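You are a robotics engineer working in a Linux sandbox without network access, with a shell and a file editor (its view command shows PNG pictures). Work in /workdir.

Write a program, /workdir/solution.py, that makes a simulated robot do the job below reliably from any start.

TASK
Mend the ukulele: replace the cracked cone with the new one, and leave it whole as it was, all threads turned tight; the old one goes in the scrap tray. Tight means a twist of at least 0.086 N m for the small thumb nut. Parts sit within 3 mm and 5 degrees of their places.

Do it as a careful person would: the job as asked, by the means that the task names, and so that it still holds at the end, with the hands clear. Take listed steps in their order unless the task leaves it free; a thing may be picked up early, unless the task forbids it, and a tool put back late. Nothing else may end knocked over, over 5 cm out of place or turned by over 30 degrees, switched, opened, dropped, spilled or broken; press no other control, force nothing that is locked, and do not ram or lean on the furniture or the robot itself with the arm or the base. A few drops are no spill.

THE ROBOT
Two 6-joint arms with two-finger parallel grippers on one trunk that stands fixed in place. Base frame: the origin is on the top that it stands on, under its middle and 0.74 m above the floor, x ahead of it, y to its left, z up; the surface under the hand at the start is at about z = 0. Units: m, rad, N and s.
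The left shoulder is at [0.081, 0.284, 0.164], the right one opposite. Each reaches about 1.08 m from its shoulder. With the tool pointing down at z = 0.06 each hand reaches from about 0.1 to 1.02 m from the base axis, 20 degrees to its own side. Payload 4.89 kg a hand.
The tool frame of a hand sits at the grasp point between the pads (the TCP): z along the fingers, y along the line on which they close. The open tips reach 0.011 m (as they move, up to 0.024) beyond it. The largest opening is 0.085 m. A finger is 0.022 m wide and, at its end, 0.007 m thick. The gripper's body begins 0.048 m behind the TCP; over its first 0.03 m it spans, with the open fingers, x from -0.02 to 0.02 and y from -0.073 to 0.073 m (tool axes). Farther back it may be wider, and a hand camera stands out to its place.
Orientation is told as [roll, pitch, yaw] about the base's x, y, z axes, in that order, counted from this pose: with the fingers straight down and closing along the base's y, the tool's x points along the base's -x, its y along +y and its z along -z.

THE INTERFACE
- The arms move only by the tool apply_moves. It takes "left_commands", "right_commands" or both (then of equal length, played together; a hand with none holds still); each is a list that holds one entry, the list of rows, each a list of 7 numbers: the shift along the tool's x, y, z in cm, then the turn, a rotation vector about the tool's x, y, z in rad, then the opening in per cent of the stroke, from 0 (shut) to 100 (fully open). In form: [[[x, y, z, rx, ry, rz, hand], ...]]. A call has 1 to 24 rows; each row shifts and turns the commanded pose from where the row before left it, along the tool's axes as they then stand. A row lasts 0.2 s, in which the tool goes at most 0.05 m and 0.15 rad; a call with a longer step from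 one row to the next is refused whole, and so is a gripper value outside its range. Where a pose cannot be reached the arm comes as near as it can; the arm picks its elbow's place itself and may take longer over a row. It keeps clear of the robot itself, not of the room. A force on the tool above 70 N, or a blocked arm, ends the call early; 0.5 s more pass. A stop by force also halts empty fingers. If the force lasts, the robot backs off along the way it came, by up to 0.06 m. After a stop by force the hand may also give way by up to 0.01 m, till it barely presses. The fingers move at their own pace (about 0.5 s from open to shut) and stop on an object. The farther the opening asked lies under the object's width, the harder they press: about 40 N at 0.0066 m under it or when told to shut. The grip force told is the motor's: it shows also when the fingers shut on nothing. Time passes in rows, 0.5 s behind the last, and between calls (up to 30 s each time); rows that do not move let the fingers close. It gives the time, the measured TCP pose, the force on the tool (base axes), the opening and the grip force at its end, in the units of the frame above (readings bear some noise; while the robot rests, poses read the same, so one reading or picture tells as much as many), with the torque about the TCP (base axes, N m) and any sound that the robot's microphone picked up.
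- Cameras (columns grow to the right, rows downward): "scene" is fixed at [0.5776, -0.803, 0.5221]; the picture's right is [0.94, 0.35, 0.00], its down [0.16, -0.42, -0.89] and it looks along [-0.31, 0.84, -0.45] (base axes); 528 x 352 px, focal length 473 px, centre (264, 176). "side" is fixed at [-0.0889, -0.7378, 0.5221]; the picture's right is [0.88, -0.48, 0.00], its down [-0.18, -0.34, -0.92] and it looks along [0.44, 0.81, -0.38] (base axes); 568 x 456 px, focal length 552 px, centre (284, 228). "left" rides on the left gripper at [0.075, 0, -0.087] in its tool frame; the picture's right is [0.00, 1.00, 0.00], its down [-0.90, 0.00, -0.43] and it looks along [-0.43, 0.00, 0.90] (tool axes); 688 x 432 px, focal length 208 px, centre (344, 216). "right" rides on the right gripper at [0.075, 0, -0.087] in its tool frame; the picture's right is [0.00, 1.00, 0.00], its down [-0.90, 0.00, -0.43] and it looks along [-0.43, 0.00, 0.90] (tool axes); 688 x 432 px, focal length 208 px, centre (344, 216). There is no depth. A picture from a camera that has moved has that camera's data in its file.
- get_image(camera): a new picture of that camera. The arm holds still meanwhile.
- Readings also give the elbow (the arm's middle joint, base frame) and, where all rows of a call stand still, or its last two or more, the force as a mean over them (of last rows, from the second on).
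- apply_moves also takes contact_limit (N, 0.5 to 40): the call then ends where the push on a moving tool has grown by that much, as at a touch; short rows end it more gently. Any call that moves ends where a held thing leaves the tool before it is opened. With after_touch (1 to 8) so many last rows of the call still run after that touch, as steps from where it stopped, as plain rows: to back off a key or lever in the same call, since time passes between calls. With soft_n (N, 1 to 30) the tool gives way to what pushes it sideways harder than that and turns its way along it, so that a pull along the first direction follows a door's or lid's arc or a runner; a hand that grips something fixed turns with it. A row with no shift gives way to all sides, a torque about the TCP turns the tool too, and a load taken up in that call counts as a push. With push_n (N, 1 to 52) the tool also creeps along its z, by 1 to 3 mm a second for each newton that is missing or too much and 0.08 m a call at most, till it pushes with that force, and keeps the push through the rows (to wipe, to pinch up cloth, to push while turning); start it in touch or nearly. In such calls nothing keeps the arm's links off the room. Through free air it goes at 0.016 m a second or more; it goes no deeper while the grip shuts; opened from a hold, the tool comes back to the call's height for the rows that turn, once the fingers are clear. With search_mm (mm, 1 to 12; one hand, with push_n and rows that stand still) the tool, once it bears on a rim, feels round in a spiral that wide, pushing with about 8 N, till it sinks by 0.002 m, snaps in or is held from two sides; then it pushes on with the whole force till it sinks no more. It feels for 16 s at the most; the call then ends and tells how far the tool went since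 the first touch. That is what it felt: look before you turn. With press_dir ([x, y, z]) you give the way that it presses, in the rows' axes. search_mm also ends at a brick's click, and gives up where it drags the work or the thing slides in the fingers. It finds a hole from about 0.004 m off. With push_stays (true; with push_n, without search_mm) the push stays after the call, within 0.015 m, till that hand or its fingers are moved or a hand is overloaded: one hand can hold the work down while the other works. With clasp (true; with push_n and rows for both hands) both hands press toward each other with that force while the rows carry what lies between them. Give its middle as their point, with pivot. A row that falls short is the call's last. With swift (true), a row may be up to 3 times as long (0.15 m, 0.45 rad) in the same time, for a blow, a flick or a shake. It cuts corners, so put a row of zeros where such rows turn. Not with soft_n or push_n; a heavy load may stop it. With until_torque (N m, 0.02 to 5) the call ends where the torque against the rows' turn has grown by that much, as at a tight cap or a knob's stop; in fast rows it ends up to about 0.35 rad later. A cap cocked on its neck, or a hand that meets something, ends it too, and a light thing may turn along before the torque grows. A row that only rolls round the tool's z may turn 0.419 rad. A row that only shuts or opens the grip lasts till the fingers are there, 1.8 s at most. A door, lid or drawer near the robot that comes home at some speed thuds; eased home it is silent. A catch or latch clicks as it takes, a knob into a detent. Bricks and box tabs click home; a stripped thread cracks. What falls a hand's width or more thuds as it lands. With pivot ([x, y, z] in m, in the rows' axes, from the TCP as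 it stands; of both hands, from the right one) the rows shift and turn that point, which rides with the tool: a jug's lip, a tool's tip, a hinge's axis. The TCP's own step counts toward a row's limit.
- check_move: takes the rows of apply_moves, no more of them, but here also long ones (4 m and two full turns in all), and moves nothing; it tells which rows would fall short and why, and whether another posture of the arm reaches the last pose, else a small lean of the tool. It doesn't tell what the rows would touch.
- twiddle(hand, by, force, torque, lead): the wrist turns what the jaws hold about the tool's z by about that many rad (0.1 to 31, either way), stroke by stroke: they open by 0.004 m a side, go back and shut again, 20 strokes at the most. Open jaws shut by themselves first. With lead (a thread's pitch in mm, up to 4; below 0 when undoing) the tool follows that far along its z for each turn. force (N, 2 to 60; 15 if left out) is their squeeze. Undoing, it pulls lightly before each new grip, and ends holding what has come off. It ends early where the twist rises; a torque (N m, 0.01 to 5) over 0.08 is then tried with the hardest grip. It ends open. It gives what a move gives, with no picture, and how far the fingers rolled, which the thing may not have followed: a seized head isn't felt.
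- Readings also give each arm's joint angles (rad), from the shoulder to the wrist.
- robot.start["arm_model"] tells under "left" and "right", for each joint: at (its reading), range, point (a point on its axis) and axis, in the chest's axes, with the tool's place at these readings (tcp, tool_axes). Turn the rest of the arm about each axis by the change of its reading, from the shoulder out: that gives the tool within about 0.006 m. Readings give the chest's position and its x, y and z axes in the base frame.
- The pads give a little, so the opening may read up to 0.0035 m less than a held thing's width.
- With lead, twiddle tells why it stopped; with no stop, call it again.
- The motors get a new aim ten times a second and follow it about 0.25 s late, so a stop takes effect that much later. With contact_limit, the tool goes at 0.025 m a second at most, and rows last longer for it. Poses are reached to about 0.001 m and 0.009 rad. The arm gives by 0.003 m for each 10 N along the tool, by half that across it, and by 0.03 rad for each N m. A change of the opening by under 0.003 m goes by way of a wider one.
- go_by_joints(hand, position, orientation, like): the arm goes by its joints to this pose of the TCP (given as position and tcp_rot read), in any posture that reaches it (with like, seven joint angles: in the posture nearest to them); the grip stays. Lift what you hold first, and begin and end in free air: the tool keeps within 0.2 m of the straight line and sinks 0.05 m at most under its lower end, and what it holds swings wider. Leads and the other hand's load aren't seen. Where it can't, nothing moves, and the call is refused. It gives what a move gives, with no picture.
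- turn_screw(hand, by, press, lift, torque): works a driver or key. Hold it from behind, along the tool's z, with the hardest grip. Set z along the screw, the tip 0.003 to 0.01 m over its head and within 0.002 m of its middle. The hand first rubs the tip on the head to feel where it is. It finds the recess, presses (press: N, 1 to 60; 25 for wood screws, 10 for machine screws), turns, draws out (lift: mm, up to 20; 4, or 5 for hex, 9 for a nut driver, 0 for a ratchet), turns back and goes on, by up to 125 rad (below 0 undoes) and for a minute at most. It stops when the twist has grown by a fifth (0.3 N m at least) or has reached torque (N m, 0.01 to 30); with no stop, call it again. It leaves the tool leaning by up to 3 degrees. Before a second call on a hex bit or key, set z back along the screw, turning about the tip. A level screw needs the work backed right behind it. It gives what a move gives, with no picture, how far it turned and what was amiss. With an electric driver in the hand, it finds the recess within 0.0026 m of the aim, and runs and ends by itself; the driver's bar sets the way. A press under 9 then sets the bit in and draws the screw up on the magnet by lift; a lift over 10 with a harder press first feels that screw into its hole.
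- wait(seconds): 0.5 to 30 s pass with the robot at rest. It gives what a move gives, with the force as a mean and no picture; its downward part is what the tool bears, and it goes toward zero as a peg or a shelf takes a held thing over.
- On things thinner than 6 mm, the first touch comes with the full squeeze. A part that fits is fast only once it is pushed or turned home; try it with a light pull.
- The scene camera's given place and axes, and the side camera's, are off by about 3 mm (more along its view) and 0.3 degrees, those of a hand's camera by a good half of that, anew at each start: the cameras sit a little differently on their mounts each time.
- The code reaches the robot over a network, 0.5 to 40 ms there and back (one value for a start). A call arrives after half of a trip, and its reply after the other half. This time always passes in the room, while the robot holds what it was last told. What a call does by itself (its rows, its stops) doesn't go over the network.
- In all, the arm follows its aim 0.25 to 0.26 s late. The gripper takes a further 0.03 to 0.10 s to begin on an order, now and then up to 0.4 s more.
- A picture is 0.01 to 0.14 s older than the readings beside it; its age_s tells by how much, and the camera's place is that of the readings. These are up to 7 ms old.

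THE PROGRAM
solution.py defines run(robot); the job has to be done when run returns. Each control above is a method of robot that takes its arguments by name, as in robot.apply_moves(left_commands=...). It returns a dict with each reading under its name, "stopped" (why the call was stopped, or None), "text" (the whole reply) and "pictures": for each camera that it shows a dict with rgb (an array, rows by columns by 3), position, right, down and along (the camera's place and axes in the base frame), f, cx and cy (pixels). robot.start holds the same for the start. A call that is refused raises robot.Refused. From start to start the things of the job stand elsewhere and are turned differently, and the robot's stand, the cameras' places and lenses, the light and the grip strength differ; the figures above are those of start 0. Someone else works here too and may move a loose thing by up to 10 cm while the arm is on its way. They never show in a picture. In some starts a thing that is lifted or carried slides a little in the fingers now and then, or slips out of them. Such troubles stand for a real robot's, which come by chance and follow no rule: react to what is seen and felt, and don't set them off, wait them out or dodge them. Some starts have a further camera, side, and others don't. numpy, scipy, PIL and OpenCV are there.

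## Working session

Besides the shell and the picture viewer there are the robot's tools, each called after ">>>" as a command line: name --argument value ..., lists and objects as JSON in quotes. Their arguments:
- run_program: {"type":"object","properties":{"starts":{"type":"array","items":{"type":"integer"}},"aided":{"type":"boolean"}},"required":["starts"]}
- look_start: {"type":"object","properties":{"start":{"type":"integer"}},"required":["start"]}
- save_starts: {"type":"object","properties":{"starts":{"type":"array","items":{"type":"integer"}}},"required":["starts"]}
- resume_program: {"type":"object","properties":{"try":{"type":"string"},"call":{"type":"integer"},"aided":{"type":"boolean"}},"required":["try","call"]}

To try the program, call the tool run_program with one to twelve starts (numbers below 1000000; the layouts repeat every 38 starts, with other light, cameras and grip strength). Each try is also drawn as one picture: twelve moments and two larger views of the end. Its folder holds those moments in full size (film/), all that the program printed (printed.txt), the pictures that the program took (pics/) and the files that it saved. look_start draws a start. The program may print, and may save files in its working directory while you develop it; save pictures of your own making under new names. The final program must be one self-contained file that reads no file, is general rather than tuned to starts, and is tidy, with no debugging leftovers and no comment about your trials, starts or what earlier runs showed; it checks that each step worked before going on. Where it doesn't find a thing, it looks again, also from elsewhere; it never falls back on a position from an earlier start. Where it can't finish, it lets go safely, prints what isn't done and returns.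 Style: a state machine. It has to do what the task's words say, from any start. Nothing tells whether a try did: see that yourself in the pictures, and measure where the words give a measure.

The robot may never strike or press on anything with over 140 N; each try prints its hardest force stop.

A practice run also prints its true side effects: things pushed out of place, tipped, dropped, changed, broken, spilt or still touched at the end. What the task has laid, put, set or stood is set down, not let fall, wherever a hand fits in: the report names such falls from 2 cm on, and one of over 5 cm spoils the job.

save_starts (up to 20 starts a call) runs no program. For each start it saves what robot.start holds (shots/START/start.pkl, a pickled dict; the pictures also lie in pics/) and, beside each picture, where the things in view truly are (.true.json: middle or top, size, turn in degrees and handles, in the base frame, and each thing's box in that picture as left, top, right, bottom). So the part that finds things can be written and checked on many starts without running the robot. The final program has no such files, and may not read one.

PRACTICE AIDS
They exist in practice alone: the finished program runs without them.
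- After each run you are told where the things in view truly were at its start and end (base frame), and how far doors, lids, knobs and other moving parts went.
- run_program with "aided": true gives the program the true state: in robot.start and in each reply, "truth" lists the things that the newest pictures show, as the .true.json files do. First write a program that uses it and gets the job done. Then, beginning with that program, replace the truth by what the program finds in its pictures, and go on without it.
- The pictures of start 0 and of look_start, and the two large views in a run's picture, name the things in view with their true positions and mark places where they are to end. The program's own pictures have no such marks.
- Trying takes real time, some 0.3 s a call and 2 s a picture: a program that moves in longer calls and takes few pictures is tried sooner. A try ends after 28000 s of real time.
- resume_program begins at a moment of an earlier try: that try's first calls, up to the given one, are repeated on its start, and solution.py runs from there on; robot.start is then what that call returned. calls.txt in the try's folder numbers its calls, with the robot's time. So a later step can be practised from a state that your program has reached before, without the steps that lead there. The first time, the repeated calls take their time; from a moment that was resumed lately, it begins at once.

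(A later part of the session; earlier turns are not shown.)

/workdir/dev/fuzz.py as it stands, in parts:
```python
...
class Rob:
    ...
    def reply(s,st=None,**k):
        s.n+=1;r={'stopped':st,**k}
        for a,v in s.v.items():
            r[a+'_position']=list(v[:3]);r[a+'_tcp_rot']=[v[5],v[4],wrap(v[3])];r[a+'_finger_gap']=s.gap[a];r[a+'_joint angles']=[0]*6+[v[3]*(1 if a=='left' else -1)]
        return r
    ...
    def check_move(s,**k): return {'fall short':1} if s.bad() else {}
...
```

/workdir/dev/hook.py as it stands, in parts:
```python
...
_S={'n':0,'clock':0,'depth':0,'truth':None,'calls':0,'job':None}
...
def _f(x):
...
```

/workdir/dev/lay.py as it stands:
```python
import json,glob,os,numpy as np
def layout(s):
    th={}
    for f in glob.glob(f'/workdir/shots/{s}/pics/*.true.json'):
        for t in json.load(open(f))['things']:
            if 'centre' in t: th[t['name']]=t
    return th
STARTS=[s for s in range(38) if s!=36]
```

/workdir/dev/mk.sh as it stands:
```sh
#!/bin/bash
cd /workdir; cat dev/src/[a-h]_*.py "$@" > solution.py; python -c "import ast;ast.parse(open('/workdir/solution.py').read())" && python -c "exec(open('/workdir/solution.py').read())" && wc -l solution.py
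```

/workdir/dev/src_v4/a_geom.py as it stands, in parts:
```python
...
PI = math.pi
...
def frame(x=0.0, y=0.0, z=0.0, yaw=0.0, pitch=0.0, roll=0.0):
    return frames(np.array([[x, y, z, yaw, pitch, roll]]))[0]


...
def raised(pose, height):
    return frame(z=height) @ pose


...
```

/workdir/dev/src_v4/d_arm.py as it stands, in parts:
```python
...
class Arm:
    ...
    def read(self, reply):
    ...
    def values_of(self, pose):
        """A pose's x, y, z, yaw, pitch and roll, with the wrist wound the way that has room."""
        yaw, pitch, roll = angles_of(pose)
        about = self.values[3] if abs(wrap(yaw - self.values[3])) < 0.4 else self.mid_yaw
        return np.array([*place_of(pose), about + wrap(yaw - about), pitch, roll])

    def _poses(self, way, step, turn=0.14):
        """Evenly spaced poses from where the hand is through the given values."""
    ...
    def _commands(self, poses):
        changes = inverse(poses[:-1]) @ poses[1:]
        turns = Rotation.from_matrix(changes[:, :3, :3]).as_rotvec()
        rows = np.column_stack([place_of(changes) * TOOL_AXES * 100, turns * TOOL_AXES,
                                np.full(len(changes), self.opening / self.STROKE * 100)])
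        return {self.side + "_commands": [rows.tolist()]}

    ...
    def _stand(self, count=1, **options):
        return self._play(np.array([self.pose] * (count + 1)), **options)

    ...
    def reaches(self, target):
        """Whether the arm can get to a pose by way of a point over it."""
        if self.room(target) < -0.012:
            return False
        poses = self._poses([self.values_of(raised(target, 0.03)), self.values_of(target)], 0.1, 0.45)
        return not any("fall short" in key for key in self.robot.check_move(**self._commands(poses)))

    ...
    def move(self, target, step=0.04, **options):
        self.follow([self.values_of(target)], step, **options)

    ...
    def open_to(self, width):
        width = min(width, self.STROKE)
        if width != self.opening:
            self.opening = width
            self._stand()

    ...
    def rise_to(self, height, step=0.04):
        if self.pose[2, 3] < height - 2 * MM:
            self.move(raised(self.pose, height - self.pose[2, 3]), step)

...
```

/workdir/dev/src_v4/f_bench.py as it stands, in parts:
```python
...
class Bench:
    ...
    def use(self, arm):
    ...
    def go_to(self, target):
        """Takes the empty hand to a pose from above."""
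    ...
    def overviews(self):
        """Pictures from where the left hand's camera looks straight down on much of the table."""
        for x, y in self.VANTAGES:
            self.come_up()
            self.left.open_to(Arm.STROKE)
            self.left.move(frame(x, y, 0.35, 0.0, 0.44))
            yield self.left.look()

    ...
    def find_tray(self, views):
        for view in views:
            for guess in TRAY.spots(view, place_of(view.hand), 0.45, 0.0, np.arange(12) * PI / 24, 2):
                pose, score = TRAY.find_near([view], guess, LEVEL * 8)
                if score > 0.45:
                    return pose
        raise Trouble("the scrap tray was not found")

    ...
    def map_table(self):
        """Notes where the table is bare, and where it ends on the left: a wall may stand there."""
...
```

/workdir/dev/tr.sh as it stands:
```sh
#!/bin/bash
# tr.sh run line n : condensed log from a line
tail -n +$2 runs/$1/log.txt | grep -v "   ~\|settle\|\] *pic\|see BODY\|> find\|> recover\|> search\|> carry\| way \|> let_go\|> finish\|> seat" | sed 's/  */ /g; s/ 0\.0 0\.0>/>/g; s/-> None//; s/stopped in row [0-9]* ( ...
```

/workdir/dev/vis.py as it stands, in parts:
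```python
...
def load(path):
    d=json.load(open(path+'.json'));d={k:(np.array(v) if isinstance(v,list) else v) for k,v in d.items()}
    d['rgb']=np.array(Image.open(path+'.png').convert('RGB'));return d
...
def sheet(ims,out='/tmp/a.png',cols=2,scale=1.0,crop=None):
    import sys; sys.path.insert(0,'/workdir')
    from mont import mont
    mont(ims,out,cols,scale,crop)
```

```bash
cd /workdir; sed -n 405,447p runs/018_start49/log.txt | cut -c1-170; grep -n "^41[4-9]\|^42[0-3]" runs/018_start49/calls.txt | cut -c1-250; head -3 runs/018_start49/calls.txt | cut -c1-300; sed -n 835,862p runs/018_start52/log.txt | cut -c1-170
```

```text
[1024 c383]   pic 62 <220.2 54.6 203.7|-6 -0.1 -0.2>
[1028 c386]   pic 63 <219.4 54.4 203.1|83 0.3 0.1>
[1045 c390]   pic 64 <199.6 72.3 147.1|174 0.0 0.2>
[1049 c393]   pic 65 <198.9 73.4 147.4|-97 0.2 0.0>
[1053 c396]   pic 66 <199.1 72.6 147.5|-7 0.0 -0.3>
[1057 c399]   pic 67 <199.0 72.5 147.0|83 0.0 -0.2>
[1057 c399]   resolve new cone (. . . .) [199.0, 73.0, 60.0] -> (<206.3 66.0 49.3|3 -31.5 -28.1> 0.7028) TRUE(200 72 f-20 y100 t42)
[1057 c399] find new cone -> None <206.3 66.0 49.3|3 -31.5 -28.1>TRUE(200 72 f-20 y100 t42)
[1057 c399] > pick new cone
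[1057 c399]   !! TROUBLE choose_grip the fingers have no room at the new cone
[1057 c399] > recover
[1057 c399] ===== rebuild 4
[1057 c399] > find new cone
[1072 c404]  pic 68 <379.6 19.0 349.6|-0 25.2 0.0>
[1072 c404]    see BRIGHT_CONE <-19.1 -17.4 0.0|0 0.0 0.0> s0.32 TRUE(200 72 f-20 y100 t42)
[1072 c404]    see BRIGHT_CONE <208.4 38.7 0.0|0 0.0 0.0> s0.24 TRUE(200 72 f-20 y100 t42)
[1075 c407]  pic 69 <358.8 299.9 350.2|-0 25.2 0.0>
[1075 c407]    see BRIGHT_CONE <205.5 0.7 0.0|0 0.0 0.0> s0.36 TRUE(200 72 f-20 y100 t42)
[1075 c407]    see BRIGHT_CONE <61.5 420.0 0.0|0 0.0 0.0> s0.48 TRUE(200 72 f-20 y100 t42)
[1075 c407]    see BRIGHT_CONE <451.7 76.4 0.0|0 0.0 0.0> s0.21 TRUE(200 72 f-20 y100 t42)
[1078 c410]  pic 70 <520.9 301.6 349.1|-0 25.2 0.0>
[1078 c410]    see BRIGHT_CONE <170.9 10.0 0.0|0 0.0 0.0> s0.16 TRUE(200 72 f-20 y100 t42)
[1078 c410]    see BRIGHT_CONE <60.6 420.1 0.0|0 0.0 0.0> s0.69 TRUE(200 72 f-20 y100 t42)
[1078 c410]    see BRIGHT_CONE <616.8 79.2 0.0|0 0.0 0.0> s0.01 TRUE(200 72 f-20 y100 t42)
[1097 c419]  !! TROUBLE find the right arm cannot get there
[1097 c419] > recover
[1098 c420] ===== rebuild 5
[1098 c420] > find new cone
[1100 c422]  !! TROUBLE find the right arm cannot get there
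[1100 c422] > recover
[1101 c423] ===== rebuild 6
[1101 c423] > find new cone
[1103 c425]  !! TROUBLE find the right arm cannot get there
[1103 c425] > recover
[1104 c426] ===== rebuild 7
[1104 c426] > find new cone
[1106 c428]  !! TROUBLE find the right arm cannot get there
[1106 c428] > recover
[1106 c429] ===== rebuild 8
[1106 c429] > find new cone
[1108 c431]  !! TROUBLE find the right arm cannot get there
[1108 c431] > recover
[1109 c432] ===== rebuild 9
414:414 1049.1 s check_move
415:415 1052.2 s apply_moves
416:416 1052.9 s apply_moves
417:417 1052.9 s get_image
418:418 1053.0 s check_move
419:419 1056.1 s apply_moves
420:420 1056.8 s apply_moves
421:421 1056.8 s get_image
422:422 1069.3 s apply_moves
423:423 1070.0 s apply_moves
1 1.2 s apply_moves
2 1.9 s apply_moves
3 4.6 s apply_moves
[1656 c798]   pic 140 <252.8 -165.5 203.6|83 -0.1 0.1>
[1667 c802]   pic 141 <252.6 -173.2 139.1|173 0.2 0.1>
[1671 c805]   pic 142 <252.5 -173.3 139.5|-97 0.3 -0.1>
[1675 c808]   pic 143 <252.6 -173.7 139.1|-7 -0.4 -0.2>
[1679 c811]   pic 144 <252.4 -173.1 139.3|83 0.0 0.0>
[1679 c811]   resolve far nut (. . . .) [253.0, -174.0, 83.0] -> (<253.3 -163.8 80.1|-27 72.2 64.8> 0.7576) TRUE(253 -173 f70 y-90 t90)
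[1679 c811] find far nut -> None <253.3 -163.8 80.1|-27 72.2 64.8>TRUE(253 -173 f70 y-90 t90)
[1679 c811] > pick far nut
[1679 c811]  choose_grip far nut -> (<252.8 -182.8 102.2|87 -21.5 1.1> 0.0180 True) 
[1690 c813]  !! TROUBLE pick the left arm cannot get there
[1690 c813] > recover
[1691 c814] ===== screw 6
[1691 c814] > find far nut
[1691 c814]  > search far nut
[1696 c818]   pic 145 <253.5 -163.7 202.5|-7 0.1 0.3>
[1700 c821]   pic 146 <252.8 -163.7 203.3|83 0.2 -0.0>
[1711 c825]   pic 147 <251.6 -173.2 136.3|174 -0.3 -0.1>
[1715 c828]   pic 148 <251.9 -172.8 137.6|-96 0.1 0.1>
[1719 c831]   pic 149 <251.4 -173.0 136.8|-7 0.1 -0.3>
[1722 c834]   pic 150 <251.2 -172.5 136.8|83 0.1 -0.2>
[1722 c834]   resolve far nut (. . . .) [252.0, -173.0, 81.0] -> (<252.4 -164.5 81.5|3 -40.0 89.9> 0.7729) TRUE(253 -173 f70 y-90 t90)
[1722 c834] find far nut -> None <252.4 -164.5 81.5|3 -40.0 89.9>TRUE(253 -173 f70 y-90 t90)
[1722 c834] > pick far nut
[1722 c834]  choose_grip far nut -> (<253.4 -181.7 102.2|93 -20.9 0.6> 0.0180 True) 
[1735 c836]  !! TROUBLE pick the left arm cannot get there
[1735 c836] > recover
[1736 c837] ===== screw 7
[1736 c837] > find far nut
```

```bash
cd /workdir; cat > /tmp/probe.py <<'EOF'
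def _go(j):
    rb=j.left.robot
    am=rb.apply_moves
    class R:
        Refused=rb.Refused;start=rb.start
        def __getattr__(s,k): return getattr(rb,k)
        def apply_moves(s,**k):
            r=am(**k)
            side='left' if 'left_commands' in k else 'right'
            if _S.get('loud'): print('  rows',len(k[side+'_commands'][0]),'|',r['clock'],r[side+'_position'],r[side+'_tcp_rot'],r[side+'_joint angles'],'|',r['stopped'],'|',[x for x in r if not any(w in x for w in ('left_','right_','chest','clock','text','pictures','truth','stopped'))], r['text'][:300].split('clock')[0])
            return r
    j.left.robot=j.right.robot=R()
    j.use(j.left)
    j.map_table();j.tray=j.find_tray(j.overviews())
    a=j.left
    a.open_to(0.085)
    j.go_to(frame(.2524,-.1731,.1393,math.radians(83)))
    _S['loud']=1
    hand=frame(.2528,-.1828,.1052,math.radians(87),math.radians(-21.5),0.02)
    print('reaches',a.reaches(hand))
    a.open_to(0.03)
    try: j.go_to(hand@frame(z=0.016))
    except Trouble as e: print('T',e,_f(a.pose))
    r=rb.check_move(**a._commands(a._poses([a.values_of(hand)],0.1,0.45)));print(r['text'][:600])
    try: a.rise_to(0.3)
    except Trouble as e: print('T',e,_f(a.pose))
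    _S['loud']=0
    j.use(j.right);a=j.right
    _S['loud']=1
    t=frame(.0606,.42,.3,PI/2)
    try: a.move(t)
    except Trouble as e: print('T',e,_f(a.pose))
    try: a._stand(2)
    except Trouble as e: print('T',e,_f(a.pose))
    try: a.move(raised(a.pose,0.02))
    except Trouble as e: print('T',e,_f(a.pose))
    try: a.move(j.HOME)
    except Trouble as e: print('T',e,_f(a.pose))
    try:
        r=rb.go_by_joints(hand='right',position=[0.35,0.0,0.4],orientation=[0,0,0]);a.read(r);print(r['text'][:200],_f(a.pose))
    except rb.Refused as e: print('refused',e)
    try: a.move(raised(a.pose,0.02))
    except Trouble as e: print('T',e,_f(a.pose))
EOF
dev/mk.sh dev/hook.py /tmp/probe.py
```

```text
1844 solution.py
```

>>> run_program --starts '[52]' --aided true

```text
start 52: the program ran to its end; ended at 102 s after 83 calls; force stops 0; side effects: none; picture: runs/019_start52/film.png
truly, at the start (base frame, m): new cone middle [0.228, 0.292, 0.014], turned -173.0 degrees; biscuit bridge middle [0.307, -0.02, 0.077], turned -90.0 degrees; cover plate middle [0.307, -0.02, 0.086], turned -90.0 degrees; tailpiece middle [0.307, 0.064, 0.081], turned -90.0 degrees; small thumb nut middle [0.307, 0.064, 0.086], turned -90.0 degrees; small thumb nut middle [0.373, -0.072, 0.083], turned -90.0 degrees; small thumb nut middle [0.241, -0.072, 0.083], turned -90.0 degrees; cracked cone middle [0.307, -0.02, 0.059], turned -90.0 degrees; scrap tray top [0.516, 0.251, 0.004], turned -74.0 degrees; leaflet middle [0.618, -0.151, 0.133], turned -93.0 degrees; scrap tray middle [0.516, 0.251, 0.018], turned -74.0 degrees; resonator ukulele middle [0.307, -0.218, 0.047], turned -90.0 degrees
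truly, at the end (base frame, m): new cone middle [0.228, 0.292, 0.014], turned -173.0 degrees; biscuit bridge middle [0.307, -0.02, 0.077], turned -90.0 degrees; cover plate middle [0.307, -0.02, 0.086], turned -90.0 degrees; tailpiece middle [0.307, 0.064, 0.081], turned -90.0 degrees; small thumb nut middle [0.307, 0.064, 0.086], turned -90.0 degrees; small thumb nut middle [0.373, -0.072, 0.083], turned -90.0 degrees; small thumb nut middle [0.241, -0.072, 0.083], turned -90.0 degrees; cracked cone middle [0.307, -0.02, 0.059], turned -90.0 degrees; scrap tray top [0.516, 0.251, 0.004], turned -74.0 degrees; resonator ukulele middle [0.307, -0.218, 0.047], turned -90.0 degrees
reaches True
  rows 1 | 55.0 [0.2531, -0.1729, 0.1398] [-0.002, 0.004, 1.449] [1.038, 0.382, 0.0, 1.658, 2.044, 1.571, 2.487] | None | ["left joints allow a turn about the tool's z of"] 
  rows 4 | 56.4 [0.2526, -0.1826, 0.128] [0.015, -0.248, 1.492] [1.093, 0.531, 0.0, 1.422, 1.733, 1.688, 2.599] | None | ['left hand out of reach, approached as far as the arm can', "left joints allow a turn about the tool's z of"] 
T the left arm cannot get there <252.6 -182.6 128.0|85 -14.2 0.9>
every row is in reach
  rows 5 | 57.1 [0.2528, -0.1827, 0.1301] [0.015, -0.246, 1.492] [1.093, 0.529, 0.0, 1.421, 1.73, 1.686, 2.599] | None | ['left hand out of reach, approached as far as the arm can', "left joints allow a turn about the tool's z of"] 
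T the left arm cannot get there <252.8 -182.7 130.1|85 -14.1 0.9>
  rows 13 | 95.6 [0.0738, 0.3952, 0.2874] [0.0, 0.0, 1.572] [1.389, 0.86, 0.0, 0.483, 1.344, 1.571, -0.183] | None | ['right hand out of reach, approached as far as the arm can', "right joints allow a turn about the tool's z of"] 
T the right arm cannot get there <73.8 395.2 287.4|90 0.0 0.0>
  rows 2 | 96.5 [0.0744, 0.3949, 0.2877] [0.0, -0.002, 1.572] [1.388, 0.859, 0.0, 0.487, 1.346, 1.571, -0.183] | None | ["right joints allow a turn about the tool's z of"] 
  rows 1 | 97.2 [0.0744, 0.3951, 0.2894] [0.0, -0.002, 1.572] [1.388, 0.86, 0.0, 0.478, 1.34, 1.571, -0.183] | None | ['right hand out of reach, approached as far as the arm can', "right joints allow a turn about the tool's z of"] 
T the right arm cannot get there <74.4 395.1 289.4|90 -0.1 0.0>
  rows 13 | 100.3 [0.3502, -0.0014, 0.4029] [-0.003, 0.0, -0.002] [0.7, 0.01, 0.0, 1.417, 1.424, 1.573, 0.702] | None | ["right joints allow a turn about the tool's z of"] 
clock: 101.1
left_position: [0.0246, 0.1437, 0.6608]
left_tcp_rot: [-0.003, 0.002, -1.199]
left_wrist_force: [-0.1, -0.4, -0.8]
left_wrist_torque: [0.0, 0.0, -0.02]
left_finger_gap: 0.0302
left_grip_f <349.9 -0.2 399.9|0 0.2 0.1>
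  rows 1 | 101.8 [0.3495, -0.0004, 0.4211] [0.002, 0.002, 0.0] [0.7, 0.016, 0.0, 1.363, 1.379, 1.567, 0.7] | None | ["right joints allow a turn about the tool's z of"]
```

```bash
cd /workdir; python - <<'EOF'
import pickle
st=pickle.load(open('/workdir/shots/3/start.pkl','rb'))
for s in ('left','right'): print(st['arm_model'][s]['range'])
EOF
cat > /tmp/probe.py <<'EOF'
def _go(j):
    rb=j.left.robot
    j.use(j.left)
    a=j.left;b=j.right
    a.open_to(0.03)
    def sweep():
        for x,yaw in ((0.2,87),(0.25,87),(0.25,-7),(0.25,-97),(0.33,87)):
            p=frame(x,-0.1,0.17,math.radians(yaw))
            a.move(p)
            t=frame(x,-0.36,0.17,math.radians(yaw))
            r=rb.check_move(**a._commands(a._poses([a.values_of(t)],0.02,0.45)))
            try: a.move(t,0.02)
            except Trouble as e: pass
            print(x,yaw,_f(a.pose),a.reply['left_joint angles'],'| check:',r['text'][:150].replace('\n',' '))
            a.move(p)
        print('right',b.reply['right_joint angles'],b.reply['right_elbow'],_f(b.pose))
    sweep()
    for bearing,yaw in ((-1.4,-1.6),(-1.9,-2.0)):
        try: b.move(frame(*(b.foot+0.28*np.array([math.cos(bearing),math.sin(bearing)])),0.66,yaw))
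        except Trouble as e: print('T',e)
        sweep()
EOF
dev/mk.sh dev/hook.py /tmp/probe.py
```

```text
[[-2.96706, 2.96706], [-1.65806, 1.95477], [0.0, 0.0], [0.03491, 2.86234], [-1.15192, 4.76475], [-2.96706, 2.96706], [-3.05433, 3.05433]]
[[-2.96706, 2.96706], [-1.65806, 1.95477], [0.0, 0.0], [0.03491, 2.86234], [-1.15192, 4.76475], [-2.96706, 2.96706], [-3.05433, 3.05433]]
1822 solution.py
```

>>> run_program --starts '[52]' --aided true

```text
start 52: the program ran to its end; ended at 143 s after 90 calls; force stops 0; side effects: none; picture: runs/020_start52/film.png
truly, at the start (base frame, m): new cone middle [0.228, 0.292, 0.014], turned -173.0 degrees; biscuit bridge middle [0.307, -0.02, 0.077], turned -90.0 degrees; cover plate middle [0.307, -0.02, 0.086], turned -90.0 degrees; tailpiece middle [0.307, 0.064, 0.081], turned -90.0 degrees; small thumb nut middle [0.307, 0.064, 0.086], turned -90.0 degrees; small thumb nut middle [0.373, -0.072, 0.083], turned -90.0 degrees; small thumb nut middle [0.241, -0.072, 0.083], turned -90.0 degrees; cracked cone middle [0.307, -0.02, 0.059], turned -90.0 degrees; scrap tray top [0.516, 0.251, 0.004], turned -74.0 degrees; leaflet middle [0.618, -0.151, 0.133], turned -93.0 degrees; scrap tray middle [0.516, 0.251, 0.018], turned -74.0 degrees; resonator ukulele middle [0.307, -0.218, 0.047], turned -90.0 degrees
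truly, at the end (base frame, m): new cone middle [0.228, 0.292, 0.014], turned -173.0 degrees; biscuit bridge middle [0.307, -0.02, 0.077], turned -90.0 degrees; cover plate middle [0.307, -0.02, 0.086], turned -90.0 degrees; tailpiece middle [0.307, 0.064, 0.081], turned -90.0 degrees; small thumb nut middle [0.307, 0.064, 0.086], turned -90.0 degrees; small thumb nut middle [0.373, -0.072, 0.083], turned -90.0 degrees; small thumb nut middle [0.241, -0.072, 0.083], turned -90.0 degrees; cracked cone middle [0.307, -0.02, 0.059], turned -90.0 degrees; scrap tray top [0.516, 0.251, 0.004], turned -74.0 degrees; resonator ukulele middle [0.307, -0.218, 0.047], turned -90.0 degrees; leaflet middle [0.618, -0.151, 0.133], turned -93.0 degrees; scrap tray middle [0.516, 0.251, 0.018], turned -74.0 degrees
44, 1.878, 1.573, -0.583] | check: left hand would fall short: row 9, 10, 11, 12, 13, 14 (row 9: the arm would meet the other arm; short by 0.009 m and 0.0 rad; no clear posture reaches
0.33 87 <329.8 -324.8 169.0|87 0.0 0.0> [1.052, 0.761, 0.0, 0.963, 1.726, 1.571, 2.573] | check: left hand would fall short: row 13, 14 (row 13: the arm would meet the other arm; short by 0.015 m and 0.0 rad; no clear posture reaches the last pose
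right [-1.349, -0.194, 0.0, 0.806, 0.62, 1.574, -0.049] [0.0492, -0.3343, 0.5812] <243.6 -629.8 660.4|-75 -0.4 -0.2>
0.2 87 <201.4 -291.1 168.0|87 -0.1 0.0> [1.189, 0.588, 0.0, 1.258, 1.847, 1.573, 2.709] | check: left hand would fall short: row 11, 12, 13, 14 (row 11: the arm would meet the other arm; short by 0.014 m and 0.0 rad; no clear posture reaches the l
0.25 87 <248.6 -302.8 171.3|87 -0.2 -0.3> [1.138, 0.641, 0.0, 1.164, 1.805, 1.578, 2.655] | check: left hand would fall short: row 11, 12, 13 (row 11: the arm would meet the other arm; short by 0.017 m and 0.0 rad; no clear posture reaches the last 
0.25 -7 <249.4 -314.2 168.7|-7 0.1 0.1> [1.14, 0.67, 0.0, 1.121, 1.789, 1.569, 1.016] | check: left hand would fall short: row 11, 12, 13 (row 11: the arm would meet the other arm; short by 0.005 m and 0.0 rad; no clear posture reaches the last 
0.25 -97 <248.2 -333.9 171.3|-97 0.2 0.0> [1.154, 0.721, 0.0, 1.03, 1.747, 1.573, -0.541] | check: left hand would fall short: row 12, 13 (row 12: the arm would meet the other arm; short by 0.005 m and 0.0 rad; no clear posture reaches the last pose
0.33 87 <329.1 -359.1 170.4|87 -0.2 0.0> [1.075, 0.864, 0.0, 0.777, 1.637, 1.573, 2.595] | check: every row is in reach
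right [-1.895, -0.187, 0.0, 0.801, 0.609, 1.576, -0.295] [0.0934, -0.3439, 0.5808] <107.6 -694.8 659.6|-92 0.4 -0.2>
0.2 87 <199.7 -359.1 172.3|87 -0.2 0.0> [1.223, 0.761, 0.0, 0.956, 1.714, 1.573, 2.744] | check: every row is in reach
0.25 87 <250.8 -361.0 169.7|87 -0.3 -0.1> [1.164, 0.799, 0.0, 0.894, 1.689, 1.574, 2.684] | check: every row is in reach
0.25 -7 <249.4 -360.4 170.2|-7 0.0 0.3> [1.166, 0.798, 0.0, 0.897, 1.689, 1.573, 1.044] | check: every row is in reach
0.25 -97 <247.8 -360.9 171.2|-97 0.1 -0.2> [1.166, 0.796, 0.0, 0.899, 1.691, 1.569, -0.532] | check: every row is in reach
0.33 87 <328.7 -359.5 170.9|87 -0.1 -0.1> [1.077, 0.862, 0.0, 0.778, 1.641, 1.573, 2.59] | check: every row is in reach
right [-2.398, -0.192, 0.0, 0.803, 0.616, 1.564, -0.4] [0.1257, -0.3696, 0.5795] <-28.9 -685.8 661.0|-114 -0.4 0.2>
```

```bash
cd /workdir; python - <<'EOF'
import pickle,glob,numpy as np
out=[]
for f in glob.glob('shots/*/start.pkl'):
    st=pickle.load(open(f,'rb'))
    out.append((int(f.split('/')[1]),np.round(st['pictures']['scene']['position'],2).tolist(),np.round(st['pictures']['side']['position'],2).tolist() if 'side' in st['pictures'] else None,np.round(st['chest position'],3).tolist()))
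for o in sorted(out): print(*o)
EOF
head -12 runs/020_start52/printed.txt | cut -c1-200
```

```text
0 [0.58, -0.8, 0.52] [-0.09, -0.74, 0.52] [0.0, -0.0, 0.164]
1 [0.33, -0.65, 0.68] [0.07, 0.07, 1.08] [0.0, -0.0, 0.164]
2 [0.28, -0.47, 0.94] [-0.06, 0.05, 1.08] [-0.0, -0.0, 0.164]
3 [-0.05, -0.77, 0.67] [0.59, -0.73, 0.67] [-0.0, -0.0, 0.164]
4 [0.48, -0.69, 0.84] [-0.08, -0.08, 1.11] [-0.0, -0.0, 0.164]
5 [0.09, -0.77, 0.68] [0.21, 0.08, 1.16] [0.0, 0.0, 0.164]
6 [0.41, -0.73, 0.82] [-0.08, -0.85, 0.42] [-0.0, 0.0, 0.164]
7 [0.36, -0.61, 0.84] [-0.05, -0.0, 1.08] [-0.0, -0.0, 0.164]
8 [0.08, -0.78, 0.66] [-0.14, 0.03, 1.44] [-0.0, -0.0, 0.164]
9 [0.05, -0.84, 0.56] [-0.14, -0.16, 1.44] [0.0, -0.0, 0.164]
10 [0.09, -0.66, 0.69] [-0.16, -0.1, 1.37] [0.0, -0.0, 0.164]
11 [0.04, -0.89, 0.59] [-0.05, 0.08, 1.11] [-0.0, 0.0, 0.164]
12 [0.32, -0.63, 0.72] [0.07, 0.14, 1.05] [-0.0, -0.0, 0.164]
13 [0.03, -0.86, 0.35] [0.09, -0.04, 1.14] [0.0, -0.0, 0.164]
14 [0.01, -0.78, 0.54] [0.05, -0.19, 1.07] [-0.0, -0.0, 0.164]
15 [0.07, -0.69, 0.71] [-0.08, -0.0, 1.05] [-0.0, 0.0, 0.164]
16 [-0.13, -0.78, 0.69] [0.62, -0.88, 0.35] [0.0, -0.0, 0.164]
17 [0.07, -0.8, 0.78] [-0.08, -0.08, 1.14] [-0.0, -0.0, 0.164]
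18 [0.28, -0.71, 0.72] [-0.04, -0.21, 1.06] [0.0, 0.0, 0.164]
19 [0.13, -0.79, 0.77] [-0.27, 0.04, 1.45] [0.0, -0.0, 0.164]
20 [-0.15, -0.68, 0.69] [0.48, -0.77, 0.69] [0.0, -0.0, 0.164]
21 [0.27, -0.8, 0.43] [-0.11, -0.05, 1.38] [0.0, 0.0, 0.164]
22 [0.53, -0.75, 0.76] [-0.05, -0.21, 1.16] [-0.0, 0.0, 0.164]
23 [0.03, -0.7, 0.67] [0.54, -0.83, 0.34] [0.0, -0.0, 0.164]
24 [0.23, -0.74, 0.68] [0.25, -0.13, 1.12] [0.0, 0.0, 0.164]
25 [0.05, 0.11, 1.11] [0.6, 0.23, 1.45] [0.0, -0.0, 0.164]
26 [0.11, -0.77, 0.69] [-0.07, 0.11, 1.13] [0.0, 0.0, 0.164]
27 [0.37, -0.73, 0.76] [-0.05, 0.3, 1.08] [0.0, 0.0, 0.164]
28 [0.06, -0.45, 0.97] [0.02, -0.82, 0.46] [0.0, -0.0, 0.164]
29 [0.41, -0.79, 0.77] [-0.06, 0.08, 1.16] [-0.0, 0.0, 0.164]
30 [-0.1, -0.79, 0.71] [0.03, -0.1, 1.16] [-0.0, 0.0, 0.164]
31 [0.61, 0.45, 0.92] [0.01, -0.01, 1.06] [-0.0, -0.0, 0.164]
32 [0.02, -0.79, 0.51] [0.19, 0.09, 1.14] [0.0, -0.0, 0.164]
33 [0.36, -0.93, 0.42] [-0.11, -0.25, 1.1] [-0.0, 0.0, 0.164]
34 [0.36, -0.7, 0.77] [0.11, 0.22, 1.08] [0.0, -0.0, 0.164]
35 [-0.37, -1.02, 0.93] [0.5, -0.99, 0.37] [-0.0, 0.0, 0.164]
37 [-0.1, -0.71, 0.47] [0.57, -0.76, 0.47] [-0.0, -0.0, 0.164]
0.2 87 <198.8 -213.8 168.9|87 0.1 -0.1> [1.147, 0.41, 0.0, 1.534, 1.946, 1.573, 2.665] | check: left hand would fall short: row 6, 7, 8, 9, 10, 11, 12, 13 (row 6: the arm would meet the other arm; sho
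0.25 87 <249.8 -226.6 170.0|87 -0.3 0.1> [1.086, 0.469, 0.0, 1.44, 1.904, 1.573, 2.604] | check: left hand would fall short: row 7, 8, 9, 10, 11, 12, 13 (row 7: the arm would meet the other arm; short
0.25 -7 <249.0 -238.6 169.2|-7 0.3 0.3> [1.094, 0.496, 0.0, 1.401, 1.89, 1.569, 0.972] | check: left hand would fall short: row 8, 9, 10, 11, 12, 13, 14 (row 8: the arm would meet the other arm; short
0.25 -97 <250.1 -256.4 168.9|-97 0.1 0.1> [1.107, 0.534, 0.0, 1.344, 1.878, 1.573, -0.583] | check: left hand would fall short: row 9, 10, 11, 12, 13, 14 (row 9: the arm would meet the other arm; shor
0.33 87 <329.8 -324.8 169.0|87 0.0 0.0> [1.052, 0.761, 0.0, 0.963, 1.726, 1.571, 2.573] | check: left hand would fall short: row 13, 14 (row 13: the arm would meet the other arm; short by 0.015 m and 
right [-1.349, -0.194, 0.0, 0.806, 0.62, 1.574, -0.049] [0.0492, -0.3343, 0.5812] <243.6 -629.8 660.4|-75 -0.4 -0.2>
0.2 87 <201.4 -291.1 168.0|87 -0.1 0.0> [1.189, 0.588, 0.0, 1.258, 1.847, 1.573, 2.709] | check: left hand would fall short: row 11, 12, 13, 14 (row 11: the arm would meet the other arm; short by 0.01
0.25 87 <248.6 -302.8 171.3|87 -0.2 -0.3> [1.138, 0.641, 0.0, 1.164, 1.805, 1.578, 2.655] | check: left hand would fall short: row 11, 12, 13 (row 11: the arm would meet the other arm; short by 0.017 
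0.25 -7 <249.4 -314.2 168.7|-7 0.1 0.1> [1.14, 0.67, 0.0, 1.121, 1.789, 1.569, 1.016] | check: left hand would fall short: row 11, 12, 13 (row 11: the arm would meet the other arm; short by 0.005 m an
0.25 -97 <248.2 -333.9 171.3|-97 0.2 0.0> [1.154, 0.721, 0.0, 1.03, 1.747, 1.573, -0.541] | check: left hand would fall short: row 12, 13 (row 12: the arm would meet the other arm; short by 0.005 m an
0.33 87 <329.1 -359.1 170.4|87 -0.2 0.0> [1.075, 0.864, 0.0, 0.777, 1.637, 1.573, 2.595] | check: every row is in reach
right [-1.895, -0.187, 0.0, 0.801, 0.609, 1.576, -0.295] [0.0934, -0.3439, 0.5808] <107.6 -694.8 659.6|-92 0.4 -0.2>
```

View /workdir/runs/020_start52/film.png

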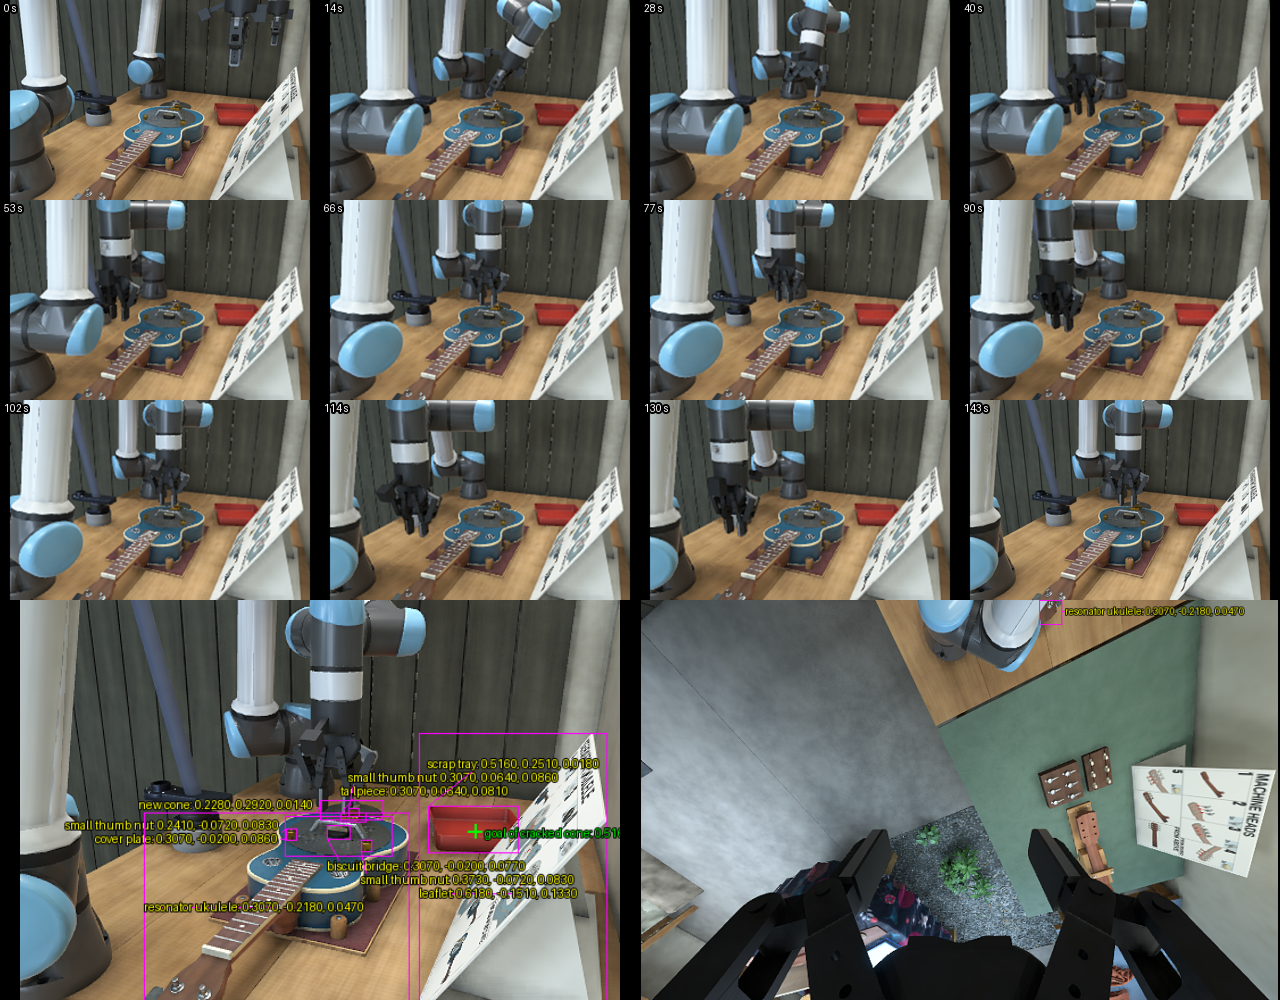

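```bash
cd /workdir; cat > /tmp/q.py <<'EOF'
exec(open('/workdir/dev/vt.py').read())
ims=[]
for s in (25,31):
    st=pickle.load(open(f'/workdir/shots/{s}/start.pkl','rb'))
    for c in ('scene','side','right'):
        ims.append(np.array(Image.fromarray(st['pictures'][c]['rgb']).resize((420,280))))
sheet(ims,cols=3)
EOF
python /tmp/q.py
```

```text
(no output)
```

View /tmp/a.png

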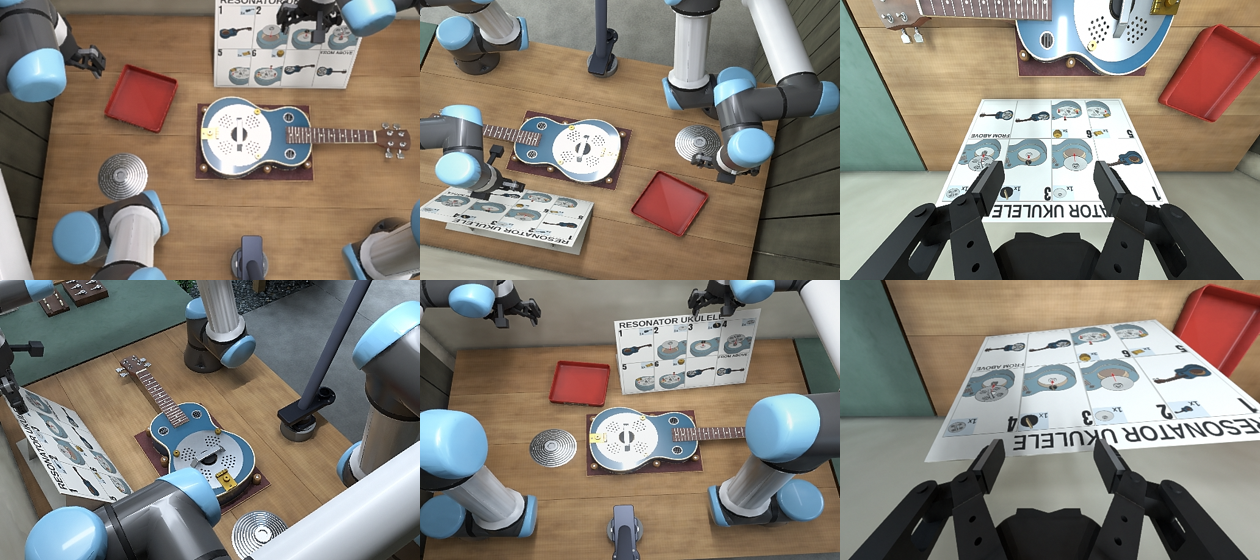

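```bash
cd /workdir; for s in 58; do n=$(grep -n INJECT runs/018_start$s/log.txt | tail -1 | cut -d: -f1); dev/tr.sh 018_start$s $n 400 | grep -v "=====\|> pick\|\] find \|see NUT" | head -45; done; python dev/nuts.py 018
```

```text
[686 c142] INJECT ('tailpiece', False) <348.2 -66.7 101.6|-0 0.1 0.1>
[688 c144] !! TROUBLE carry the part left the fingers (injected)
[728 c171] resolve tailpiece (. . . .) [348.0, -67.0, 85.0] -> (<348.3 -67.0 75.0|2> 0.9342) TRUE(348 -67 f75 y2 t0)
[728 c171] choose_grip tailpiece -> (<349.0 -90.8 101.1|-88 -0.8 0.0> 0.0340 True) 
[748 c175] feel_to <349.0 -90.8 101.1|-88 -0.8 0.0> 4.0000 0.0020 -> False <349.5 -90.2 101.2|-88 -0.7 -0.1> F[-0.9, 0.3, -0.4] gap46.5
[751 c178] shut  <348.7 -90.6 101.3|-88 -0.7 -0.1> F[-0.8, 0.4, 2.9] gap34.0
[751 c178] take tailpiece <-24.2 0.0 -25.7|90 0.0 0.8> 0.0340  <-24.2 0.0 -25.7|90 0.0 0.8>
[751 c178] > stand_up
[751 c178] > set_down <252.5 -172.8 73.0|0> <240.6 -193.4 99.1|-120 -0.8 0.0>
[756 c180] STOP the held thing left the tool
[756 c180] !! TROUBLE carry the part left the fingers
[796 c207] resolve tailpiece (. . . .) [321.0, -117.0, 84.0] -> (<321.7 -118.1 75.0|-7> 0.8582) TRUE(322 -118 f73 y-7 t3)
[796 c207] !! TROUBLE choose_grip the fingers have no room at the tailpiece
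[810 c211] see TAILPIECE <321.1 -117.9 75.0|-9> s0.84 TRUE(322 -118 f73 y-7 t3)
[810 c211] choose_grip tailpiece -> (<321.8 -112.9 99.3|81 -20.1 -0.0> 0.0340 True) 
[822 c215] feel_to <321.8 -112.9 99.3|81 -20.1 -0.0> 4.0000 0.0020 -> False <321.1 -112.6 99.2|81 -20.0 -0.1> F[0.1, -0.1, 0.3] gap46.4
[824 c218] shut  <321.9 -113.0 99.8|81 -20.5 0.0> F[0.1, 0.2, 0.7] gap34.4
[824 c218] take tailpiece <-13.2 0.0 -21.1|-90 0.0 -20.1> 0.0340  <-13.2 0.0 -21.1|-90 0.0 -20.1>
[824 c218] > stand_up
[824 c218] > set_down <252.2 -172.7 73.0|0> <247.7 -175.3 97.3|-150 -20.1 0.0>
[835 c222] feel_to <247.7 -175.3 105.3|-150 -20.1 0.0> 3.0000 0.0030 -> False <247.5 -175.2 105.1|-150 -20.1 0.3> F[-0.1, -0.4, -0.7] gap34.4
[837 c223] feel_to <247.7 -175.3 89.3|-150 -20.1 0.0> -> True <247.5 -175.1 100.6|-150 -19.8 -0.1> F[-0.4, 0.6, -0.4] gap33.9
[837 c223] lower <247.7 -175.3 97.3|-150 -20.1 0.0> 0.0080 -> 0.0033 <-13.2 0.0 -21.1|-90 0.0 -20.1>
[846 c230] see TAILPIECE <253.3 -172.3 73.0|124> s0.90 TRUE(252 -171 f73 y122 t11)
[846 c230] !! TROUBLE choose_grip the fingers have no room at the tailpiece
[855 c235] see TAILPIECE <253.2 -172.4 73.0|124> s0.88 TRUE(252 -171 f73 y122 t11)
[855 c235] !! TROUBLE choose_grip the fingers have no room at the tailpiece
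[864 c240] see TAILPIECE <253.6 -172.5 73.0|124> s0.89 TRUE(252 -171 f73 y122 t11)
[864 c240] !! TROUBLE choose_grip the fingers have no room at the tailpiece
[872 c245] see TAILPIECE <253.3 -172.5 73.0|124> s0.90 TRUE(252 -171 f73 y122 t11)
[872 c245] !! TROUBLE choose_grip the fingers have no room at the tailpiece
[881 c250] see TAILPIECE <253.1 -172.0 73.0|123> s0.92 TRUE(252 -171 f73 y122 t11)
[881 c250] !! TROUBLE choose_grip the fingers have no room at the tailpiece
[890 c255] see TAILPIECE <253.5 -172.4 73.0|124> s0.90 TRUE(252 -171 f73 y122 t11)
[890 c255] !! TROUBLE choose_grip the fingers have no room at the tailpiece
[899 c260] see TAILPIECE <253.5 -172.3 73.0|123> s0.92 TRUE(252 -171 f73 y122 t11)
[899 c260] !! TROUBLE choose_grip the fingers have no room at the tailpiece
[899 c260] > withdraw
start42 Ff-0.8 105 104 104 104 103 103 R0.7 [-34] R0.4 | [-40] Ff0.4 115 115 115 114 114 113 R0.2 [-41] R3.2 [-51] | Ff0.3 106 104 104 104 103 102 R0.7 [-34] R0.4 | [-39]
start48 Ff-1.4 106 104 103 103 103 102 R0.5 [-45] R0.0 | [-47] Ff-0.5 115 115 114 113 113 113 R0.6 [-33] R0.4 [-38] | Ff0.3 105 104 103 104 103 103 R0.6 [-28] R0.3 | [-34]
start52 Ff0.8 ?0.0 [-]
start56 Ff-0.4 106 104 104 103 102 102 R0.6 [-31] R0.3 | [-33] Ff0.0 ?0.0 [-]
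start61 Ff1.2 ?0.0 [-] Ff-3.8 106 104 103 104 104 102 R0.6 [-87] R0.0 | [-90] Ff0.0 115 115 115 114 113 112 R0.8 [-36] R0.4 [-45] | Fw0.8 106 106 103 103 102 101 R0.6 [-30] R0.0 | [-30]
start62 Ff-1.4 105 105 105 103 103 103 R0.7 [-33] R0.0 | [-31] Ff-2.9 114 114 114 113 113 113 R0.7 [-101] R0.0 [-106] | Ff0.2 105 106 104 104 104 103 R0.6 [-29] R0.0 | [-25]
start67 Ff0.4 105 104 104 104 103 104 R0.8 [-35] R0.4 | [-38] Ff0.8 115 115 115 114 114 111 R0.7 [-45] R0.0 [-49] | Ff-0.6 105 105 104 104 103 103 R0.6 [-46] R0.0 | [-50]
```

```bash
cd /workdir; for s in 59; do n=$(grep -n INJECT runs/018_start$s/log.txt | tail -1 | cut -d: -f1); dev/tr.sh 018_start$s $n 400 | grep -v "=====\|> pick\|\] find \|see NUT" | head -14; done; for s in 52 56 67; do echo == $s; grep -n -B7 "in the way" runs/018_start$s/log.txt | grep -v "   ~\|settle\|pic \|^--" | sed 's/  */ /g' | cut -c1-170 | head -14; done
```

```text
[1159 c463] INJECT ('biscuit bridge', True) <361.2 -0.7 80.1|-179 0.1 0.1>
[1161 c465] !! TROUBLE carry the part left the fingers (injected)
[1206 c492] resolve biscuit bridge (. . . .) [370.0, -21.0, 66.0] -> (<368.8 -17.8 53.7|3 5.4 18.6> 0.9081) TRUE(370 -21 f46 y1 t18)
[1206 c492] choose_grip biscuit bridge -> (<357.4 -31.3 93.4|-177 -5.1 -18.6> 0.0040 True) 
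[1228 c497] feel_to <357.4 -31.3 93.4|-177 -5.1 -18.6> 4.0000 0.0020 -> True <358.0 -33.9 97.0|-177 -5.0 -18.3> F[0.2, -0.3, -0.6] gap16.2
[1228 c497] !! TROUBLE pick the fingers did not get round the biscuit bridge
[1270 c526] resolve biscuit bridge (. . . .) [369.0, -22.0, 70.0] -> (<368.8 -17.9 53.5|3 5.3 18.6> 0.8957) TRUE(370 -21 f45 y1 t18)
[1270 c526] choose_grip biscuit bridge -> (<354.8 -31.3 92.6|-177 -4.3 -18.6> 0.0040 True) 
[1295 c534] feel_to <354.8 -31.3 92.6|-177 -4.3 -18.6> 4.0000 0.0020 -> True <354.5 -34.3 96.9|-177 -4.4 -18.4> F[-0.2, -0.2, -0.3] gap16.5
[1295 c534] !! TROUBLE pick the fingers did not get round the biscuit bridge
[1337 c563] resolve biscuit bridge (. . . .) [370.0, -23.0, 68.0] -> (<368.7 -18.1 53.6|-177 -5.9 -18.3> 0.8805) TRUE(370 -21 f45 y1 t18)
[1337 c563] choose_grip biscuit bridge -> (<357.2 -31.1 92.8|3 5.8 18.3> 0.0040 True) 
[1356 c570] feel_to <357.2 -31.1 92.8|3 5.8 18.3> 4.0000 0.0020 -> True <357.3 -32.5 96.9|2 6.1 18.3> F[-0.5, -0.6, 0.7] gap16.0
[1356 c570] !! TROUBLE pick the fingers did not get round the biscuit bridge
== 52
877-[1780 c864] take far nut <-1.7 -0.0 -8.4|-130 14.8 -162.9> 0.0180 -> None <-1.7 -0.0 -8.4|-130 14.8 -162.9>
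878-[1780 c864] > stand_up
879-[1780 c864] > set_down <252.6 -172.6 73.0|1 0.0 0.0> <251.4 -172.6 98.7|0 0.0 0.0>
880-[1780 c864] > carry <251.4 -172.6 106.7|0 0.0 0.0>
881-[1780 c864] way (-54 -114 27) (-53 -122 25) (-52 -131 22) (-51 -138 22) (-51 -146 8) (-54 -155 8)
884:[1784 c866] !! TROUBLE carry something is in the way of the left hand
886-[1784 c866] ===== screw 8
887-[1784 c866] > stand_up
888-[1784 c866] > set_down <252.6 -172.6 73.0|1 0.0 0.0> <251.4 -172.6 98.7|0 0.0 0.0>
889-[1784 c866] > carry <251.4 -172.6 106.7|0 0.0 0.0>
890-[1784 c866] way (-50 -146 28) (-51 -148 28) (-52 -149 15) (-52 -151 14) (-53 -153 14) (-54 -155 14)
893:[1786 c868] !! TROUBLE carry something is in the way of the left hand
== 56
607-[1352 c583] shut -> None <356.7 88.7 100.6|-90 22.5 -0.1> F[-0.2, 0.8, 3.2] gap33.9
608-[1352 c583] take tailpiece <-15.0 0.0 -23.3|90 0.0 0.0> 0.0340 -> None <-15.0 0.0 -23.3|90 0.0 0.0>
609-[1352 c583] > seat
610-[1352 c583] > carry <352.7 100.4 112.3|-89 0.0 0.0>
611-[1352 c583] way (3 57 16) (2 60 18) (1 62 20) (1 64 21) (-0 67 22) (-1 69 22)
613:[1354 c584] !! TROUBLE carry something is in the way of the left hand
790-[1773 c757] shut -> None <416.4 -16.9 109.9|-16 -0.2 2.7> F[0.3, 0.1, 0.6] gap17.6
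791-[1773 c757] take tail nut <7.5 0.0 -9.2|146 -12.1 -171.9> 0.0180 -> None <7.5 0.0 -9.2|146 -12.1 -171.9>
792-[1773 c757] > stand_up
793-[1773 c757] > set_down <303.6 -123.5 73.0|2 0.0 0.0> <298.0 -123.5 98.9|0 0.0 0.0>
794-[1773 c757] > carry <298.0 -123.5 106.9|0 0.0 0.0>
795-[1773 c757] way (65 -49 25) (33 -63 22) (8 -85 22) (-11 -106 22) (-31 -132 22) (-54 -156 8)
797:[1775 c758] !! TROUBLE carry something is in the way of the left hand
798-[1775 c758] > recover
== 67
839-[1904 c794] shut -> None <238.5 -72.0 105.4|0 1.8 1.9> F[-0.9, 0.4, 0.5] gap18.0
840-[1904 c794] take near nut <-0.0 0.0 -27.3|-50 0.0 0.0> 0.0180 -> None <-0.0 0.0 -27.3|0 0.0 0.0>
841-[1904 c794] > seat
842-[1904 c794] > carry <238.2 -71.5 112.3|-0 0.0 -0.0>
843-[1904 c794] way (-64 -54 19) (-64 -54 19) (-64 -54 19) (-64 -54 19) (-65 -54 19) (-65 -54 19)
845:[1905 c795] !! TROUBLE carry something is in the way of the left hand
846-[1905 c795] > recover
847-[1905 c795] ===== screw 3
848-[1905 c795] > seat
849-[1905 c795] > carry <238.2 -71.5 112.3|-0 0.0 -0.0>
850-[1905 c795] way (-64 -54 25) (-64 -54 25) (-64 -54 25) (-64 -54 25) (-65 -54 25) (-65 -54 25)
852:[1906 c796] !! TROUBLE carry something is in the way of the left hand
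```

```bash
cd /workdir; sed -n '881,895p' runs/018_start52/log.txt | sed 's/  */ /g' | cut -c1-220; echo; sed -n '608,622p' runs/018_start56/log.txt | sed 's/  */ /g' | cut -c1-220| grep -v "> \|====="; echo;  sed -n '826,870p' runs/018_start67/log.txt | sed 's/  */ /g' | cut -c1-220| grep -v "> \|=====\|pic"
```

```text
[1780 c864] way (-54 -114 27) (-53 -122 25) (-52 -131 22) (-51 -138 22) (-51 -146 8) (-54 -155 8)
[1781 c865] ~ <245.6 -133.1 118.6|-96 16.2 -178.8> TRUE(246 -129 f91 y3 t1) gap18.2
[1784 c866] ~ <252.6 -163.8 106.6|-122 15.1 -166.2> TRUE(258 -163 f78 y-27 t10) gap18.2
[1784 c866] !! TROUBLE carry something is in the way of the left hand
[1784 c866] > recover
[1784 c866] ===== screw 8
[1784 c866] > stand_up
[1784 c866] > set_down <252.6 -172.6 73.0|1 0.0 0.0> <251.4 -172.6 98.7|0 0.0 0.0>
[1784 c866] > carry <251.4 -172.6 106.7|0 0.0 0.0>
[1784 c866] way (-50 -146 28) (-51 -148 28) (-52 -149 15) (-52 -151 14) (-53 -153 14) (-54 -155 14)
[1785 c867] ~ <252.4 -163.4 119.3|-122 15.1 -166.2> TRUE(258 -163 f91 y-27 t10) gap18.2
[1786 c868] ~ <250.7 -167.7 108.0|-126 15.1 -164.8> TRUE(256 -168 f80 y-31 t12) gap18.2
[1786 c868] !! TROUBLE carry something is in the way of the left hand
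[1786 c868] > recover
[1786 c868] ===== screw 9

[1352 c583] way (3 57 16) (2 60 18) (1 62 20) (1 64 21) (-0 67 22) (-1 69 22)
[1354 c584] !! TROUBLE carry something is in the way of the left hand
[1361 c589] pic 97 <355.8 110.1 202.5|173 0.2 0.0>
[1365 c592] pic 98 <355.6 109.7 202.8|-96 0.1 -0.1>
[1369 c595] pic 99 <355.6 108.6 203.8|-7 0.0 0.0>
[1373 c598] pic 100 <355.4 110.5 202.6|83 0.0 0.1>
[1384 c602] pic 101 <351.5 111.8 151.8|173 0.3 0.0>

[1904 c794] way (-64 -54 19) (-64 -54 19) (-64 -54 19) (-64 -54 19) (-65 -54 19) (-65 -54 19)
[1905 c795] !! TROUBLE carry something is in the way of the left hand
[1905 c795] way (-64 -54 25) (-64 -54 25) (-64 -54 25) (-64 -54 25) (-65 -54 25) (-65 -54 25)
[1906 c796] !! TROUBLE carry something is in the way of the left hand
[1906 c796] way (-64 -54 31) (-64 -54 31) (-64 -54 31) (-65 -54 31) (-65 -54 31) (-65 -54 31)
```

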